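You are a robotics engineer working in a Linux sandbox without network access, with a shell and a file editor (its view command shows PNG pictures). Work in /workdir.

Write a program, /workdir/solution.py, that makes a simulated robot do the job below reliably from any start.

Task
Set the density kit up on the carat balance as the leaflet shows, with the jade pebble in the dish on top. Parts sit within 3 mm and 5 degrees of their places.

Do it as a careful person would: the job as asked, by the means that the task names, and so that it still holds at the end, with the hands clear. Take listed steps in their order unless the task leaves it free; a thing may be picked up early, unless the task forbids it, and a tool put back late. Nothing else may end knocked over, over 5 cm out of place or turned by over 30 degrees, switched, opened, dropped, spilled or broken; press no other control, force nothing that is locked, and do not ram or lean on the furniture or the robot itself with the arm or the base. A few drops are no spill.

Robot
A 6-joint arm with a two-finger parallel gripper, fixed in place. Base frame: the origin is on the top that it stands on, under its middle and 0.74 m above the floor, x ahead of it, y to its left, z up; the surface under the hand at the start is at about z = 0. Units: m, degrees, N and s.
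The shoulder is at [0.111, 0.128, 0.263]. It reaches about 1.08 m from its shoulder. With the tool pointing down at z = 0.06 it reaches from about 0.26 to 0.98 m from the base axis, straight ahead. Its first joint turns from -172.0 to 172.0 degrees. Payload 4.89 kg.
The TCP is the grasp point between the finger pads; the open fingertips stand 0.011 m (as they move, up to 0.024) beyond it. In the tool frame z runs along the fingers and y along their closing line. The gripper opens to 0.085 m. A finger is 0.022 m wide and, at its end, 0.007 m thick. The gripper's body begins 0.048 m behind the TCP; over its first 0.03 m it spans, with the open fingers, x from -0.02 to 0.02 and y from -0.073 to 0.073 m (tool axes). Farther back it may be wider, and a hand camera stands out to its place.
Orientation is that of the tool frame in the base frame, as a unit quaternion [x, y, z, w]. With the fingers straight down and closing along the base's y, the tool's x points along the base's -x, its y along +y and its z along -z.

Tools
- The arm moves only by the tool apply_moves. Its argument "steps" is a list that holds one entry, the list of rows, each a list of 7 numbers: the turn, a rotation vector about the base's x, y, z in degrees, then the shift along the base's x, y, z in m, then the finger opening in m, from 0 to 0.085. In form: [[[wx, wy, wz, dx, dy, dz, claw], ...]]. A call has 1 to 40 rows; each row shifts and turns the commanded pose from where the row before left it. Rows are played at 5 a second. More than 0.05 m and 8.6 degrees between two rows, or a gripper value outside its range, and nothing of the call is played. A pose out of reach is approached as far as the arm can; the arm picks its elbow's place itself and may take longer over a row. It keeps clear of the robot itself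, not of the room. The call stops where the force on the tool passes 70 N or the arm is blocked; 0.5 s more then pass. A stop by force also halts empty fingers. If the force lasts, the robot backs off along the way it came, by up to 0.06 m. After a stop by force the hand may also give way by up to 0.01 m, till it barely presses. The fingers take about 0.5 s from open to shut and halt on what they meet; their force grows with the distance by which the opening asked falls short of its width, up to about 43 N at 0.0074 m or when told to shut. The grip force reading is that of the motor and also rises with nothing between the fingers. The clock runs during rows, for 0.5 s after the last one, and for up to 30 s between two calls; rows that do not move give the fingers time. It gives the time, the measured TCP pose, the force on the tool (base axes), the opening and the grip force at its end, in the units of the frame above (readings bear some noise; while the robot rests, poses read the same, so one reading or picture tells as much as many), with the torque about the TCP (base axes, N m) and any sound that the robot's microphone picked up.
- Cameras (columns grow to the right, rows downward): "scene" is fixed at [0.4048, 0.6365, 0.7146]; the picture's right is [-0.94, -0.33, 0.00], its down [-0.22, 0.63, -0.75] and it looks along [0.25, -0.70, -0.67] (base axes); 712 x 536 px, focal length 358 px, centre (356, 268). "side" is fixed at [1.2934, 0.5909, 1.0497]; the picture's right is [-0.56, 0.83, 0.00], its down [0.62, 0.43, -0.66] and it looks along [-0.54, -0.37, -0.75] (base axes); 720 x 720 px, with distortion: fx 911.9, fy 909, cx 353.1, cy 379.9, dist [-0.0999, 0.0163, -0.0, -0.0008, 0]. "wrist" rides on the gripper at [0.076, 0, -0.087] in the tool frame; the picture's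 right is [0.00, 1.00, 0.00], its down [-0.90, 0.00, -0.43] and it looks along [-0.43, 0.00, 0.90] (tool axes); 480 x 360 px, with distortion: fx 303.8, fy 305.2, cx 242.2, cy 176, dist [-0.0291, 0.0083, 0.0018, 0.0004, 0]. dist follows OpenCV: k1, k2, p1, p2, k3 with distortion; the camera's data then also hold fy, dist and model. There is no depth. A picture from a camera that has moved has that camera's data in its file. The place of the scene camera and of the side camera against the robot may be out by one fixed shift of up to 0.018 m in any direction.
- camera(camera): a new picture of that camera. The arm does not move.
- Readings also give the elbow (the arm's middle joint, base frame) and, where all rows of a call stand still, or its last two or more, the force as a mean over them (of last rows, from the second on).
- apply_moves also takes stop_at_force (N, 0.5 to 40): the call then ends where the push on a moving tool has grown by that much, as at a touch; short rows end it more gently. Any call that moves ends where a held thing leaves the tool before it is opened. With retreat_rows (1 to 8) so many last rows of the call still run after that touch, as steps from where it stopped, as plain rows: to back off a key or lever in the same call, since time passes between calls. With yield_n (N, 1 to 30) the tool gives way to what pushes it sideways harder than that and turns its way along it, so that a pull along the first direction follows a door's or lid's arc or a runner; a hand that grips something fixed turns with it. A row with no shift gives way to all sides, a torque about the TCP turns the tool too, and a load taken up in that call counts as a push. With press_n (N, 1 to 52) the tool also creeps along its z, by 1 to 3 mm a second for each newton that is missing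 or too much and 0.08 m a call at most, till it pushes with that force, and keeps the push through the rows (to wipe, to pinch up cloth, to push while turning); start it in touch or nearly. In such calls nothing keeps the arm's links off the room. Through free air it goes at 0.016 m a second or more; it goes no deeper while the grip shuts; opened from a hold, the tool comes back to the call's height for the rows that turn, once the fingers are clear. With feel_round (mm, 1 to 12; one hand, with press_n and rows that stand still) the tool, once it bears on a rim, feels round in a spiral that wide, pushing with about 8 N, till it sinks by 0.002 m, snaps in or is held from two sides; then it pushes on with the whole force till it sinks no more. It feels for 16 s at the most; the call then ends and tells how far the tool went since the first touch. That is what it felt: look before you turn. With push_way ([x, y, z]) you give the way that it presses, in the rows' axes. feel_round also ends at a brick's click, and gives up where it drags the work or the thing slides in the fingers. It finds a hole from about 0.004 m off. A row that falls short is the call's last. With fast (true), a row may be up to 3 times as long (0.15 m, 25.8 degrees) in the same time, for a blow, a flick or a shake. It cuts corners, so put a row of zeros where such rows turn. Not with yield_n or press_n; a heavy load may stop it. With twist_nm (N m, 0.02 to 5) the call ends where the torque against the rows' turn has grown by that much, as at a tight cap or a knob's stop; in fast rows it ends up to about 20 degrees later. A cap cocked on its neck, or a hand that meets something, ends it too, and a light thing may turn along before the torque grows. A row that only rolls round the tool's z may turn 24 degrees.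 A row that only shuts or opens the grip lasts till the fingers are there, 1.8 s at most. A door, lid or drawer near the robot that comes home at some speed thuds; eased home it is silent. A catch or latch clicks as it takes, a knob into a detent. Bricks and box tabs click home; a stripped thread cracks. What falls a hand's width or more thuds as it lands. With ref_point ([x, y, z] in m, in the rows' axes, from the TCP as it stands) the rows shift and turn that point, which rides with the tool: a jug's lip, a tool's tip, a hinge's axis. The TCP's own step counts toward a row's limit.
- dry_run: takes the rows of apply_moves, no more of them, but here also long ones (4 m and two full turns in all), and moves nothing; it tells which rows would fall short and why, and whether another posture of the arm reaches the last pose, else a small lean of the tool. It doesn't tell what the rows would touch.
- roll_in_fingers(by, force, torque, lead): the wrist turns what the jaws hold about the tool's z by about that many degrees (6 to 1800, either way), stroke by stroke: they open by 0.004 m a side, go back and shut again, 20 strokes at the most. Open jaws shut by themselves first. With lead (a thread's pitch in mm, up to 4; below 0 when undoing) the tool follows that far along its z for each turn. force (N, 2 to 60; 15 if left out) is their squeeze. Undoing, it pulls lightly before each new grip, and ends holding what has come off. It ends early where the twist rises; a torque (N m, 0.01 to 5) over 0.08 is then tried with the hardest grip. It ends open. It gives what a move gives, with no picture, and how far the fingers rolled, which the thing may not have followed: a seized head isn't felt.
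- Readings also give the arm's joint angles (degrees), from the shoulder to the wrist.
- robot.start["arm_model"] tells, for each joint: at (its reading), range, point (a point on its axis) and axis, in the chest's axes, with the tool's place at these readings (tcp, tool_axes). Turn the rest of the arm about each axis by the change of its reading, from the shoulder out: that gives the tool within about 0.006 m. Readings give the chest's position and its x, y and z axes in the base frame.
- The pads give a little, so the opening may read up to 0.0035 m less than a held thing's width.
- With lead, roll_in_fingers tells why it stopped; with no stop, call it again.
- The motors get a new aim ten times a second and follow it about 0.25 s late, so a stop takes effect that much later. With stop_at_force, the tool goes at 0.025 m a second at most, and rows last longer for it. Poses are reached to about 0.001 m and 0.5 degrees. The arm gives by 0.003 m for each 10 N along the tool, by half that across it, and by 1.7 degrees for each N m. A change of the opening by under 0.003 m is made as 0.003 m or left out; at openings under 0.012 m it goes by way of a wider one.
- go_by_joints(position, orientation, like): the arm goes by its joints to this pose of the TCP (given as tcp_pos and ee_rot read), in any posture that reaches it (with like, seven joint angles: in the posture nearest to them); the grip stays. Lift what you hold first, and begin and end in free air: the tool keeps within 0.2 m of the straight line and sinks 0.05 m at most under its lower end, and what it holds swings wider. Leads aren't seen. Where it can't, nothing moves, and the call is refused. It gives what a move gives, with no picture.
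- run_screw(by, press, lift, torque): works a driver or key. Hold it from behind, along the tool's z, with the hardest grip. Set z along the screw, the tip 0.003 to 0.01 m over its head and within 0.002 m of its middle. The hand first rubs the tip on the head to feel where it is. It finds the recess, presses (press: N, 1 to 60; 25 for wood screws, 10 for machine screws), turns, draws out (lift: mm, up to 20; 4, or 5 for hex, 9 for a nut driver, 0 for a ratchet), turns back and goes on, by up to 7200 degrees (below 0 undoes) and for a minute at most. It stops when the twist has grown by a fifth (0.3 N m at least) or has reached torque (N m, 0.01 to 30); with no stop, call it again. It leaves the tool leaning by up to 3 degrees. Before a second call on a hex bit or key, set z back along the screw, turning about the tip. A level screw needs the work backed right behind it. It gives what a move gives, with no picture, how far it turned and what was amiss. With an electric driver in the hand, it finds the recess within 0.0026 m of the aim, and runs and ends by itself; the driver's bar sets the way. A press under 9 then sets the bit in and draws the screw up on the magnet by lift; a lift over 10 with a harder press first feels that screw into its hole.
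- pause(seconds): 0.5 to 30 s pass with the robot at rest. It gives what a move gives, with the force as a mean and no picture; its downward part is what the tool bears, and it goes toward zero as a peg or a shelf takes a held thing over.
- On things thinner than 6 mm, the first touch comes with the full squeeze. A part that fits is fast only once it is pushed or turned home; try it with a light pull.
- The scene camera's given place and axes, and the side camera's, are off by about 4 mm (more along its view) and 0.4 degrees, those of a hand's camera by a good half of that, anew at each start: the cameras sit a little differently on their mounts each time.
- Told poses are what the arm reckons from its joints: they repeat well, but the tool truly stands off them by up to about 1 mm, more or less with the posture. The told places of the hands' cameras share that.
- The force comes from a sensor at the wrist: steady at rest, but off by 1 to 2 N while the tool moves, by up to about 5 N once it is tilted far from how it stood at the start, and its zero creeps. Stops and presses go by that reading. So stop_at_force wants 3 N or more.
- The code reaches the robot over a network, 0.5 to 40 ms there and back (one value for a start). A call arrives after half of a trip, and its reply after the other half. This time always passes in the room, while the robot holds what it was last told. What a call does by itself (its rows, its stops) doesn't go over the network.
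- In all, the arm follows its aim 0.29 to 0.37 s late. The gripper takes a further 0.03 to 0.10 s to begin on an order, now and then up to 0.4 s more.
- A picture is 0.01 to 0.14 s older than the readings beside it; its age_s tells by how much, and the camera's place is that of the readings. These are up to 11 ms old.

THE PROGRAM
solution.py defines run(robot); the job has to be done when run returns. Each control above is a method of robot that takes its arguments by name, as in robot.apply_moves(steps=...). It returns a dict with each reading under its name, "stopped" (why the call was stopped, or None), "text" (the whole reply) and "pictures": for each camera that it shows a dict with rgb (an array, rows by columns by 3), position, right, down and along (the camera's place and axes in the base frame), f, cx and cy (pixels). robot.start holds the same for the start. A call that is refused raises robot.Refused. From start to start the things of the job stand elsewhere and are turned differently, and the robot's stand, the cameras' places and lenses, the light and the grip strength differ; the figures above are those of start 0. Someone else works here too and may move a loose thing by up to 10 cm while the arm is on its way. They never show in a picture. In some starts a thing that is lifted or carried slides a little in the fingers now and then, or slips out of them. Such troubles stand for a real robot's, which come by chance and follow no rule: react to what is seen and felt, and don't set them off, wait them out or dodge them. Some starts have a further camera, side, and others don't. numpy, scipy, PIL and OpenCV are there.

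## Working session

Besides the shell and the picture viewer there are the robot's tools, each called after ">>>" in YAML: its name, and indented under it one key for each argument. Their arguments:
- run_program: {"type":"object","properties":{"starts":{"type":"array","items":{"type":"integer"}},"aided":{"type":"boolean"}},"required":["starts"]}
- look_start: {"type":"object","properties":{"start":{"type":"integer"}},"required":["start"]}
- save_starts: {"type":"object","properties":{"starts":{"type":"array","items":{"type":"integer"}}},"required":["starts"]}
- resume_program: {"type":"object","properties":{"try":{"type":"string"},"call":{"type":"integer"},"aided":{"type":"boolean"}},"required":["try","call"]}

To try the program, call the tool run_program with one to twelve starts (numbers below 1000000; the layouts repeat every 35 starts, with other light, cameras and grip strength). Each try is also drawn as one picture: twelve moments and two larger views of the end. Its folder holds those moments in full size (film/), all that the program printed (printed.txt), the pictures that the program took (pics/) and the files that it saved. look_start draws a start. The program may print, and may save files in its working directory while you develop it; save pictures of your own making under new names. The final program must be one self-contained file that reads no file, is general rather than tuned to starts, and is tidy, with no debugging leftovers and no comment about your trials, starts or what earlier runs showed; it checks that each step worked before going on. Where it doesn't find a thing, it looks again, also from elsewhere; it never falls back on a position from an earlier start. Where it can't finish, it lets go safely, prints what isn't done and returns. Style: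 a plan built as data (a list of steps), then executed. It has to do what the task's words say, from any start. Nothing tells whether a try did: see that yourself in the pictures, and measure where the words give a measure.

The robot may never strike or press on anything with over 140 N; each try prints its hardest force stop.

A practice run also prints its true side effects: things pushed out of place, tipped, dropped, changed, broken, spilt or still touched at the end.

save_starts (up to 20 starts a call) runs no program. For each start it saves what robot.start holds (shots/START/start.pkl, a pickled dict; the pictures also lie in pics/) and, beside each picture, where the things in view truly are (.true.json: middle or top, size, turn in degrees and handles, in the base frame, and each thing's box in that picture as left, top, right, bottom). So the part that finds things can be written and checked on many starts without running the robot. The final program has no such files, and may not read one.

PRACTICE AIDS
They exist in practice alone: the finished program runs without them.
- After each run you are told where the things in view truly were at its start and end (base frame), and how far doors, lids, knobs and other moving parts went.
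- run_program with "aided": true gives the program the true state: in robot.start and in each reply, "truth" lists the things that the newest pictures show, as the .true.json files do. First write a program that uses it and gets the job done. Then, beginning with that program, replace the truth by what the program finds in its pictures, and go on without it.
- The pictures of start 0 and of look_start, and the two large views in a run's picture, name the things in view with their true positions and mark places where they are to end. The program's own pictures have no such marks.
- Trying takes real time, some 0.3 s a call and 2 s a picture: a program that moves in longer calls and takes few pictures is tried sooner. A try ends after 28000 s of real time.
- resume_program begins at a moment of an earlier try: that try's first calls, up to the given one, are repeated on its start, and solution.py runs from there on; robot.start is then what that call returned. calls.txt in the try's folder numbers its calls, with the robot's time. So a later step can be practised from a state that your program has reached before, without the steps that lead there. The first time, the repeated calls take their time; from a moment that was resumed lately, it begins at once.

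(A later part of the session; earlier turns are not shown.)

>>> run_program:
  starts: [1012,1013,1014,1015,1016,1017,1018,1019,1020,1021,1022,1023]

```text
start 1012: the program ran to its end; ended at 643 s after 370 calls; force stops 0; side effects: none; picture: runs/044_start1012/film.png
truly, at the start (base frame, m): weighing frame middle [0.474, -0.124, 0.072], turned -45.0 degrees; beaker bridge middle [0.37, -0.182, 0.018], turned -156.0 degrees; density cup middle [0.288, -0.288, 0.035], turned -68.0 degrees; basket hanger middle [0.57, -0.627, 0.053], turned -54.0 degrees; weighing dish middle [0.735, -0.403, 0.011], turned 124.0 degrees; jade pebble middle [0.638, -0.563, 0.008], turned -23.0 degrees; leaflet middle [0.667, -0.08, 0.133], turned -43.0 degrees; carat balance middle [0.483, -0.366, 0.04], turned -45.0 degrees
truly, at the end (base frame, m): weighing frame middle [0.505, -0.343, 0.138], turned -45.0 degrees; beaker bridge middle [0.506, -0.343, 0.08], turned -45.0 degrees; density cup middle [0.506, -0.344, 0.128], turned -49.0 degrees; basket hanger middle [0.506, -0.343, 0.162], turned -45.0 degrees; weighing dish middle [0.506, -0.343, 0.218], turned 110.0 degrees; jade pebble middle [0.506, -0.344, 0.228], turned -7.0 degrees; carat balance middle [0.483, -0.366, 0.04], turned -45.0 degrees; hanger rest middle [0.682, -0.477, 0.056], turned -45.0 degrees; leaflet middle [0.667, -0.08, 0.133], turned -43.0 degrees
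The density kit is set up, with the pebble in the dish.

start 1013: the program ran to its end; ended at 653 s after 366 calls; force stops 0; side effects: none; picture: runs/044_start1013/film.png
truly, at the start (base frame, m): weighing frame middle [0.842, 0.167, 0.072], turned -168.0 degrees; beaker bridge middle [0.866, -0.036, 0.018], turned 156.0 degrees; density cup middle [0.768, 0.032, 0.035], turned 137.0 degrees; basket hanger middle [0.383, 0.262, 0.053], turned 153.0 degrees; weighing dish middle [0.466, 0.3, 0.011], turned -123.0 degrees; jade pebble middle [0.328, 0.145, 0.008], turned -147.0 degrees; hanger rest middle [0.38, 0.055, 0.056], turned 180.0 degrees; carat balance middle [0.6, 0.117, 0.04], turned 180.0 degrees; leaflet middle [0.548, -0.215, 0.133], turned -176.0 degrees
truly, at the end (base frame, m): weighing frame middle [0.6, 0.085, 0.138], turned 180.0 degrees; beaker bridge middle [0.6, 0.085, 0.08], turned 180.0 degrees; density cup middle [0.6, 0.085, 0.128], turned 136.0 degrees; basket hanger middle [0.6, 0.085, 0.162], turned 180.0 degrees; weighing dish middle [0.6, 0.085, 0.218], turned -153.0 degrees; jade pebble middle [0.599, 0.086, 0.23], turned -165.0 degrees; carat balance middle [0.6, 0.118, 0.04], turned -180.0 degrees; leaflet middle [0.548, -0.215, 0.133], turned -176.0 degrees; hanger rest middle [0.38, 0.055, 0.056], turned 180.0 degrees
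the arm stopped on its way (stopped in row 6: the held thing left the tool; the commanded pose is now the measured one); trying again
The density kit is set up, with the pebble in the dish.

start 1014: the program ran to its end; ended at 523 s after 305 calls; force stops 0; side effects: none; picture: runs/044_start1014/film.png
truly, at the start (base frame, m): weighing frame middle [-0.007, -0.798, 0.072], turned 93.0 degrees; beaker bridge middle [0.229, -0.858, 0.018], turned -148.0 degrees; density cup middle [0.089, -0.841, 0.035], turned -24.0 degrees; basket hanger middle [0.178, -0.301, 0.053], turned -64.0 degrees; weighing dish middle [0.196, -0.404, 0.011], turned 85.0 degrees; jade pebble middle [0.167, -0.265, 0.008], turned 148.0 degrees; carat balance middle [0.117, -0.6, 0.04], turned 90.0 degrees; leaflet middle [-0.18, -0.529, 0.133], turned 92.0 degrees; hanger rest middle [0.055, -0.38, 0.056], turned 90.0 degrees
truly, at the end (base frame, m): weighing frame middle [0.085, -0.6, 0.138], turned 90.0 degrees; beaker bridge middle [0.085, -0.6, 0.08], turned 90.0 degrees; density cup middle [0.085, -0.6, 0.128], turned -34.0 degrees; basket hanger middle [0.085, -0.6, 0.162], turned -90.0 degrees; weighing dish middle [0.085, -0.6, 0.218], turned 72.0 degrees; jade pebble middle [0.085, -0.6, 0.228], turned 144.0 degrees; carat balance middle [0.117, -0.6, 0.04], turned 90.0 degrees; leaflet middle [-0.18, -0.529, 0.133], turned 92.0 degrees; hanger rest middle [0.055, -0.38, 0.056], turned 90.0 degrees
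The density kit is set up, with the pebble in the dish.

start 1015: the program ran to its end; ended at 682 s after 392 calls; force stops 0; side effects: none; picture: runs/044_start1015/film.png
truly, at the start (base frame, m): weighing frame middle [0.807, -0.066, 0.072], turned 159.0 degrees; beaker bridge middle [0.806, 0.062, 0.018], turned -136.0 degrees; density cup middle [0.878, 0.182, 0.035], turned -30.0 degrees; basket hanger middle [0.324, 0.176, 0.053], turned 61.0 degrees; weighing dish middle [0.419, 0.089, 0.011], turned 36.0 degrees; jade pebble middle [0.26, -0.017, 0.008], turned -126.0 degrees; carat balance middle [0.6, 0.017, 0.04], turned 180.0 degrees
truly, at the end (base frame, m): weighing frame middle [0.6, -0.015, 0.138], turned -180.0 degrees; beaker bridge middle [0.6, -0.015, 0.08], turned 180.0 degrees; density cup middle [0.6, -0.015, 0.128], turned -46.0 degrees; basket hanger middle [0.601, -0.015, 0.162], turned 0.0 degrees; weighing dish middle [0.601, -0.015, 0.218], turned 30.0 degrees; jade pebble middle [0.6, -0.014, 0.228], turned -169.0 degrees; carat balance middle [0.6, 0.017, 0.04], turned 180.0 degrees; hanger rest middle [0.38, -0.045, 0.056], turned 180.0 degrees; leaflet middle [0.522, -0.23, 0.133], turned -176.0 degrees
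The density kit is set up, with the pebble in the dish.

start 1016: the program ran to its end; ended at 668 s after 371 calls; force stops 0; side effects: none; picture: runs/044_start1016/film.png
truly, at the start (base frame, m): weighing frame middle [0.841, -0.093, 0.072], turned 178.0 degrees; beaker bridge middle [0.782, 0.017, 0.018], turned 73.0 degrees; density cup middle [0.918, 0.003, 0.035], turned -14.0 degrees; basket hanger middle [0.423, 0.123, 0.053], turned -25.0 degrees; weighing dish middle [0.404, 0.031, 0.011], turned 42.0 degrees; jade pebble middle [0.309, 0.104, 0.008], turned 177.0 degrees; hanger rest middle [0.38, -0.095, 0.056], turned 180.0 degrees; carat balance middle [0.6, -0.033, 0.04], turned 180.0 degrees
truly, at the end (base frame, m): weighing frame middle [0.6, -0.065, 0.138], turned 180.0 degrees; beaker bridge middle [0.601, -0.065, 0.08], turned 0.0 degrees; density cup middle [0.6, -0.064, 0.128], turned -33.0 degrees; basket hanger middle [0.6, -0.065, 0.162], turned 0.0 degrees; weighing dish middle [0.601, -0.065, 0.218], turned 39.0 degrees; jade pebble middle [0.6, -0.066, 0.228], turned 177.0 degrees; carat balance middle [0.6, -0.033, 0.04], turned -180.0 degrees; leaflet middle [0.697, -0.316, 0.133], turned 177.0 degrees; hanger rest middle [0.38, -0.095, 0.056], turned 180.0 degrees
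the arm stopped on its way (stopped in row 11: the held thing left the tool; the commanded pose is now the measured one); trying again
The density kit is set up, with the pebble in the dish.

start 1017: the program ran to its end; ended at 676 s after 374 calls; force stops 0; side effects: none; picture: runs/044_start1017/film.png
truly, at the start (base frame, m): weighing frame middle [0.692, -0.012, 0.072], turned -141.0 degrees; beaker bridge middle [0.894, -0.199, 0.018], turned 93.0 degrees; density cup middle [0.789, -0.059, 0.035], turned -84.0 degrees; basket hanger middle [0.282, 0.098, 0.053], turned -89.0 degrees; weighing dish middle [0.367, 0.158, 0.011], turned 4.0 degrees; jade pebble middle [0.265, 0.125, 0.008], turned -142.0 degrees; carat balance middle [0.5, -0.033, 0.04], turned 180.0 degrees; leaflet middle [0.413, -0.279, 0.133], turned -180.0 degrees; hanger rest middle [0.28, -0.095, 0.056], turned 180.0 degrees
truly, at the end (base frame, m): weighing frame middle [0.5, -0.065, 0.138], turned 180.0 degrees; beaker bridge middle [0.5, -0.065, 0.08], turned -180.0 degrees; density cup middle [0.501, -0.065, 0.128], turned -91.0 degrees; basket hanger middle [0.5, -0.065, 0.162], turned 180.0 degrees; weighing dish middle [0.5, -0.065, 0.218], turned -28.0 degrees; jade pebble middle [0.499, -0.065, 0.228], turned -176.0 degrees; carat balance middle [0.5, -0.033, 0.04], turned 180.0 degrees; leaflet middle [0.413, -0.279, 0.133], turned -180.0 degrees; hanger rest middle [0.28, -0.095, 0.056], turned 180.0 degrees
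the bridge can't be seen in the same place any more; trying again
The density kit is set up, with the pebble in the dish.

start 1018: the program ran to its end; ended at 619 s after 353 calls; force stops 0; side effects: none; picture: runs/044_start1018/film.png
truly, at the start (base frame, m): weighing frame middle [0.783, -0.136, 0.072], turned -177.0 degrees; beaker bridge middle [0.82, 0.02, 0.018], turned 43.0 degrees; density cup middle [0.964, -0.176, 0.035], turned 126.0 degrees; basket hanger middle [0.414, -0.169, 0.053], turned 116.0 degrees; weighing dish middle [0.448, 0.027, 0.011], turned 87.0 degrees; jade pebble middle [0.433, 0.107, 0.008], turned 174.0 degrees; carat balance middle [0.6, -0.033, 0.04], turned 180.0 degrees; hanger rest middle [0.371, -0.084, 0.056], turned 171.0 degrees
truly, at the end (base frame, m): weighing frame middle [0.6, -0.065, 0.138], turned -180.0 degrees; beaker bridge middle [0.6, -0.065, 0.08], turned 0.0 degrees; density cup middle [0.6, -0.065, 0.128], turned 132.0 degrees; basket hanger middle [0.6, -0.065, 0.162], turned -180.0 degrees; weighing dish middle [0.6, -0.065, 0.218], turned 89.0 degrees; jade pebble middle [0.6, -0.065, 0.228], turned 175.0 degrees; carat balance middle [0.6, -0.033, 0.04], turned -180.0 degrees; hanger rest middle [0.371, -0.084, 0.056], turned 171.0 degrees; leaflet middle [0.527, -0.359, 0.133], turned -179.0 degrees
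The density kit is set up, with the pebble in the dish.

start 1019: the program ran to its end; ended at 587 s after 325 calls; force stops 0; side effects: none; picture: runs/044_start1019/film.png
truly, at the start (base frame, m): weighing frame middle [0.845, -0.087, 0.072], turned -167.0 degrees; beaker bridge middle [0.785, 0.01, 0.018], turned 109.0 degrees; density cup middle [0.894, 0.11, 0.035], turned -98.0 degrees; basket hanger middle [0.326, -0.18, 0.053], turned -20.0 degrees; weighing dish middle [0.31, 0.127, 0.011], turned -142.0 degrees; jade pebble middle [0.352, 0.034, 0.008], turned -127.0 degrees; carat balance middle [0.6, -0.033, 0.04], turned 180.0 degrees; hanger rest middle [0.303, -0.097, 0.056], turned -155.0 degrees
truly, at the end (base frame, m): weighing frame middle [0.6, -0.065, 0.138], turned -180.0 degrees; beaker bridge middle [0.6, -0.065, 0.08], turned -180.0 degrees; density cup middle [0.6, -0.064, 0.128], turned -124.0 degrees; basket hanger middle [0.6, -0.065, 0.162], turned 0.0 degrees; weighing dish middle [0.6, -0.065, 0.218], turned -175.0 degrees; jade pebble middle [0.598, -0.065, 0.228], turned -140.0 degrees; carat balance middle [0.6, -0.032, 0.04], turned 180.0 degrees; leaflet middle [0.703, -0.321, 0.133], turned -164.0 degrees; hanger rest middle [0.303, -0.097, 0.056], turned -155.0 degrees
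The density kit is set up, with the pebble in the dish.

start 1020: the program ran to its end; ended at 655 s after 375 calls; force stops 0; side effects: none; picture: runs/044_start1020/film.png
truly, at the start (base frame, m): weighing frame middle [0.799, 0.071, 0.072], turned 175.0 degrees; beaker bridge middle [0.943, 0.084, 0.018], turned -127.0 degrees; density cup middle [0.811, -0.049, 0.035], turned 87.0 degrees; basket hanger middle [0.428, -0.127, 0.053], turned 164.0 degrees; weighing dish middle [0.655, 0.203, 0.011], turned -104.0 degrees; jade pebble middle [0.279, -0.048, 0.008], turned -117.0 degrees; hanger rest middle [0.38, -0.045, 0.056], turned 180.0 degrees; carat balance middle [0.6, 0.017, 0.04], turned 180.0 degrees
truly, at the end (base frame, m): weighing frame middle [0.599, -0.015, 0.138], turned 180.0 degrees; beaker bridge middle [0.6, -0.015, 0.08], turned -180.0 degrees; density cup middle [0.6, -0.015, 0.128], turned 90.0 degrees; basket hanger middle [0.6, -0.015, 0.162], turned 180.0 degrees; weighing dish middle [0.6, -0.015, 0.218], turned -121.0 degrees; jade pebble middle [0.599, -0.016, 0.228], turned -54.0 degrees; carat balance middle [0.6, 0.017, 0.04], turned -180.0 degrees; hanger rest middle [0.38, -0.045, 0.056], turned 180.0 degrees; leaflet middle [0.54, -0.32, 0.133], turned -178.0 degrees
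The density kit is set up, with the pebble in the dish.

start 1021: the program ran to its end; ended at 595 s after 326 calls; force stops 0; side effects: none; picture: runs/044_start1021/film.png
truly, at the start (base frame, m): weighing frame middle [0.788, -0.056, 0.072], turned -161.0 degrees; beaker bridge middle [0.799, 0.11, 0.018], turned -123.0 degrees; density cup middle [0.927, 0.106, 0.035], turned 57.0 degrees; basket hanger middle [0.386, -0.011, 0.053], turned -163.0 degrees; weighing dish middle [0.431, 0.024, 0.011], turned 7.0 degrees; jade pebble middle [0.314, 0.189, 0.008], turned -171.0 degrees; hanger rest middle [0.39, -0.075, 0.056], turned 178.0 degrees; leaflet middle [0.676, -0.277, 0.133], turned -180.0 degrees; carat balance middle [0.6, 0.017, 0.04], turned 180.0 degrees; sample bag middle [0.155, -0.337, 0.01], turned 174.0 degrees
truly, at the end (base frame, m): weighing frame middle [0.6, -0.015, 0.138], turned 179.0 degrees; beaker bridge middle [0.6, -0.015, 0.08], turned -180.0 degrees; density cup middle [0.601, -0.015, 0.128], turned 36.0 degrees; basket hanger middle [0.6, -0.015, 0.162], turned 179.0 degrees; weighing dish middle [0.6, -0.014, 0.218], turned 19.0 degrees; jade pebble middle [0.599, -0.013, 0.228], turned -145.0 degrees; carat balance middle [0.6, 0.018, 0.04], turned -180.0 degrees; hanger rest middle [0.39, -0.075, 0.056], turned 178.0 degrees; leaflet middle [0.676, -0.277, 0.133], turned -180.0 degrees
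The density kit is set up, with the pebble in the dish.

start 1022: the program ran to its end; ended at 597 s after 333 calls; force stops 0; side effects: none; picture: runs/044_start1022/film.png
truly, at the start (base frame, m): weighing frame middle [0.637, -0.544, 0.072], turned 139.0 degrees; beaker bridge middle [0.572, -0.61, 0.018], turned -155.0 degrees; density cup middle [0.739, -0.451, 0.035], turned 156.0 degrees; basket hanger middle [0.238, -0.15, 0.053], turned 42.0 degrees; weighing dish middle [0.647, -0.225, 0.011], turned 11.0 degrees; jade pebble middle [0.241, -0.085, 0.008], turned -161.0 degrees; leaflet middle [0.253, -0.505, 0.133], turned 124.0 degrees; sample bag middle [-0.058, -0.277, 0.01], turned 129.0 degrees; hanger rest middle [0.285, -0.232, 0.056], turned 168.0 degrees
truly, at the end (base frame, m): weighing frame middle [0.485, -0.364, 0.138], turned 135.0 degrees; beaker bridge middle [0.484, -0.364, 0.08], turned 135.0 degrees; density cup middle [0.484, -0.365, 0.128], turned 141.0 degrees; basket hanger middle [0.485, -0.364, 0.162], turned -45.0 degrees; weighing dish middle [0.485, -0.365, 0.218], turned -17.0 degrees; jade pebble middle [0.485, -0.363, 0.228], turned 172.0 degrees; carat balance middle [0.507, -0.341, 0.04], turned 135.0 degrees; leaflet middle [0.253, -0.505, 0.133], turned 124.0 degrees; hanger rest middle [0.285, -0.232, 0.056], turned 168.0 degrees
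The density kit is set up, with the pebble in the dish.

start 1023: the program ran to its end; ended at 575 s after 328 calls; force stops 0; side effects: none; picture: runs/044_start1023/film.png
truly, at the start (base frame, m): weighing frame middle [0.214, -0.808, 0.072], turned 97.0 degrees; beaker bridge middle [0.01, -0.911, 0.018], turned -87.0 degrees; density cup middle [0.126, -0.89, 0.035], turned 170.0 degrees; basket hanger middle [0.141, -0.425, 0.053], turned -176.0 degrees; weighing dish middle [0.336, -0.241, 0.011], turned 5.0 degrees; jade pebble middle [0.356, -0.355, 0.008], turned 157.0 degrees; carat balance middle [0.167, -0.55, 0.04], turned 90.0 degrees; leaflet middle [-0.119, -0.492, 0.133], turned 92.0 degrees; hanger rest middle [0.105, -0.33, 0.056], turned 90.0 degrees
truly, at the end (base frame, m): weighing frame middle [0.135, -0.55, 0.138], turned 90.0 degrees; beaker bridge middle [0.135, -0.55, 0.08], turned -90.0 degrees; density cup middle [0.134, -0.55, 0.128], turned 176.0 degrees; basket hanger middle [0.135, -0.55, 0.162], turned -90.0 degrees; weighing dish middle [0.135, -0.55, 0.218], turned -27.0 degrees; jade pebble middle [0.134, -0.549, 0.228], turned 130.0 degrees; carat balance middle [0.167, -0.55, 0.04], turned 90.0 degrees; leaflet middle [-0.119, -0.492, 0.133], turned 92.0 degrees; hanger rest middle [0.105, -0.33, 0.056], turned 90.0 degrees
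The density kit is set up, with the pebble in the dish.
```

```bash
cd /workdir; md5sum solution.py old/final_044.py; for s in 1013 1016 1017; do echo == $s; ls runs/044_start$s | tr '\n' ' '; ls runs/044_start$s/pics | wc -l; grep -n -i -B3 -A1 "left the tool\|stopped" runs/044_start$s/calls.txt | cut -c1-200 | head -14; done; ls runs/044_start1013/pics | tail -4
```

```text
85a959981f745ec31d6522b70b13a934  solution.py
85a959981f745ec31d6522b70b13a934  old/final_044.py
== 1013
calls.txt film film.png pics printed.txt solution.py 216
== 1016
calls.txt film film.png pics printed.txt solution.py 216
== 1017
calls.txt film film.png pics printed.txt solution.py 214
404_wrist.json
404_wrist.png
407_wrist.json
407_wrist.png
```

View /workdir/runs/044_start1013/film.png

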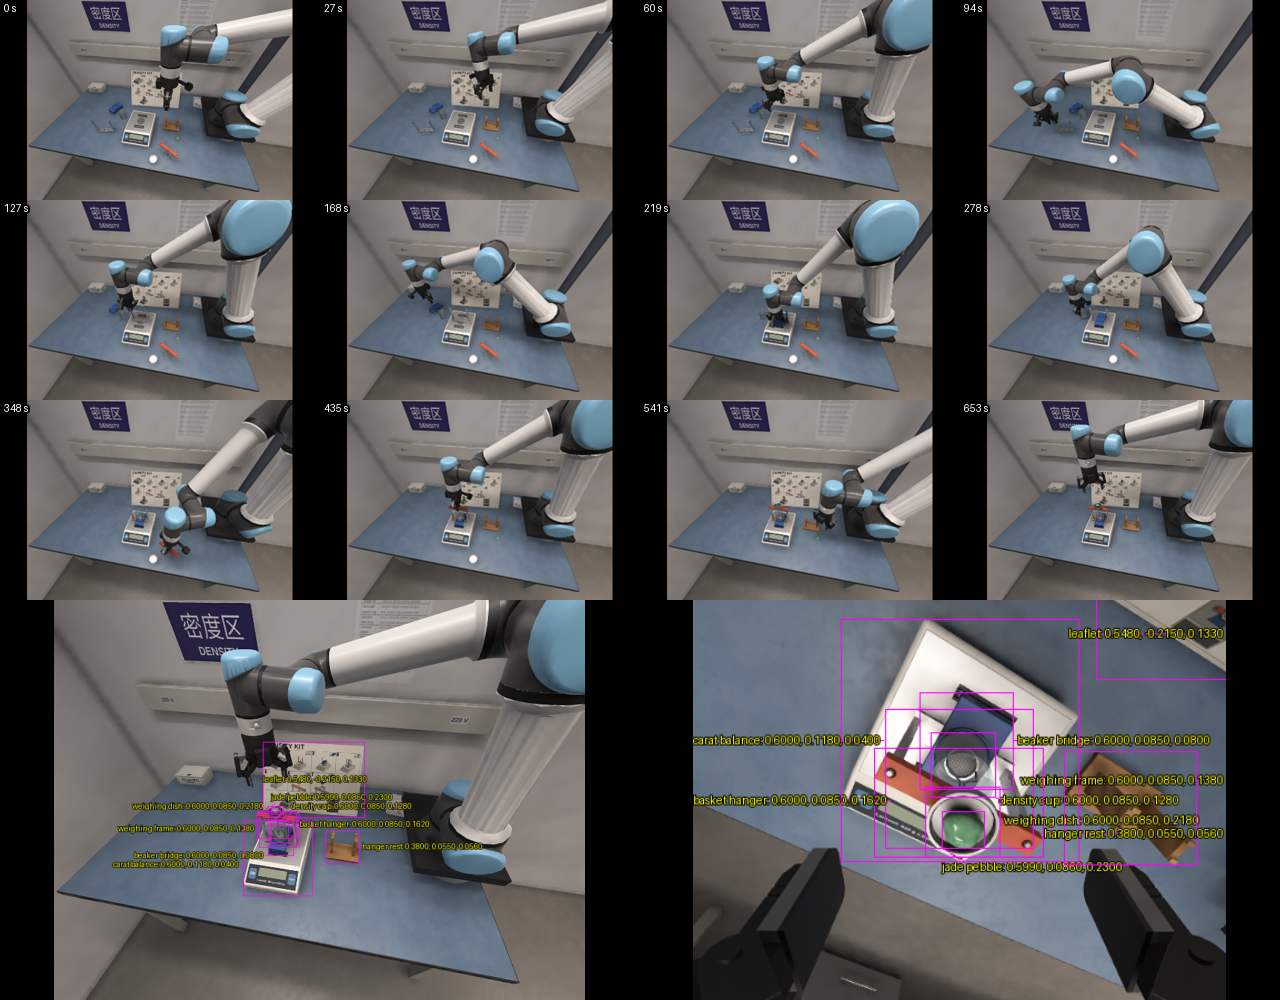

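```bash
cd /workdir && head -5 runs/044_start1013/calls.txt | cut -c1-220; for s in 1013 1016; do echo == $s; python - $s <<'EOF'
import sys,json,glob,re
s=sys.argv[1]
L=open(f'runs/044_start{s}/calls.txt').read().splitlines()
print(len(L)); print('\n'.join(l[:160] for l in L[-3:]))
EOF
done; cat runs/044_start1013/pics/407_wrist.json | head -c 600; python - <<'EOF'
import glob,cv2,numpy as np
rows=[]
for s in (1013,1016):
    fs=sorted(glob.glob(f'/workdir/runs/044_start{s}/pics/*_wrist.png'))[13:]
    ims=[]
    for f in fs:
        im=cv2.resize(cv2.imread(f),(128,96),interpolation=cv2.INTER_AREA); cv2.putText(im,f.split('/')[-1][:3],(2,12),0,.45,(0,255,255),1); ims.append(im)
    ims+=[np.zeros_like(ims[0])]*(-len(ims)%13)
    cv2.imwrite(f'/workdir/v/sheet_{s}.png',np.vstack([np.hstack(ims[i:i+13]) for i in range(0,len(ims),13)]))
EOF
```

```text
1 7.4 s dry_run
2 9.9 s apply_moves
3 10.0 s camera
4 10.1 s dry_run
5 15.0 s apply_moves
== 1013
366
364 648.5 s camera
365 650.8 s apply_moves
366 652.7 s apply_moves
== 1016
371
369 664.1 s camera
370 666.0 s apply_moves
371 667.8 s apply_moves
{"position": [0.6555, -0.0113, 0.4153], "right": [-0.8662, -0.4995, 0.0031], "down": [-0.4497, 0.7824, 0.4309], "along": [-0.2176, 0.3718, -0.9024], "f": 303.8, "cx": 242.2, "cy": 176.0, "fy": 305.2, "dist": [-0.0291, 0.0083, 0.0018, 0.0004, 0], "model": "radial", "age_s": 0.046}
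```

View /workdir/v/sheet_1013.png

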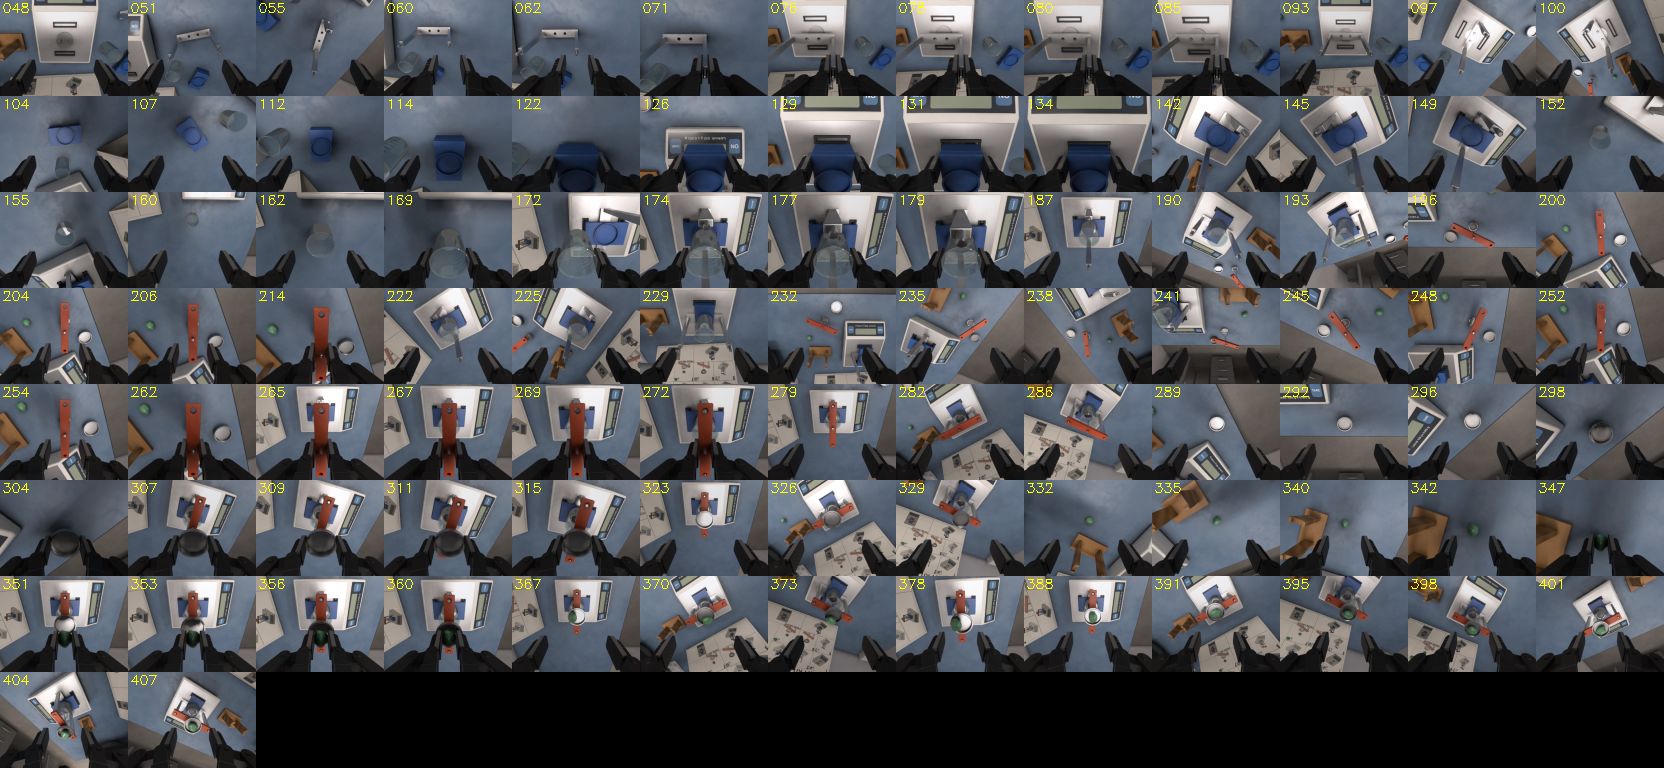

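View /workdir/v/sheet_1016.png

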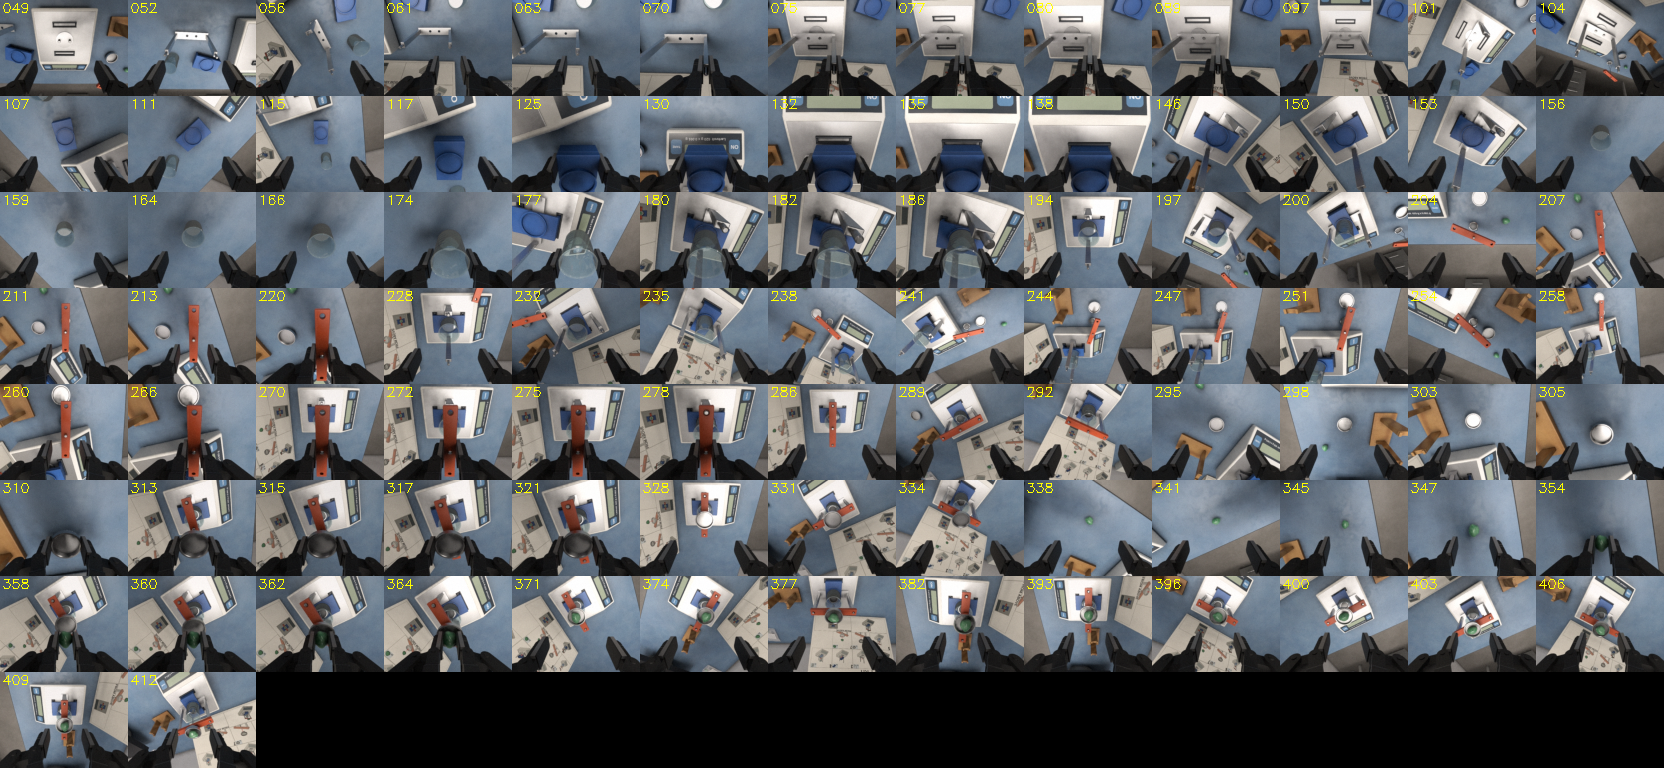

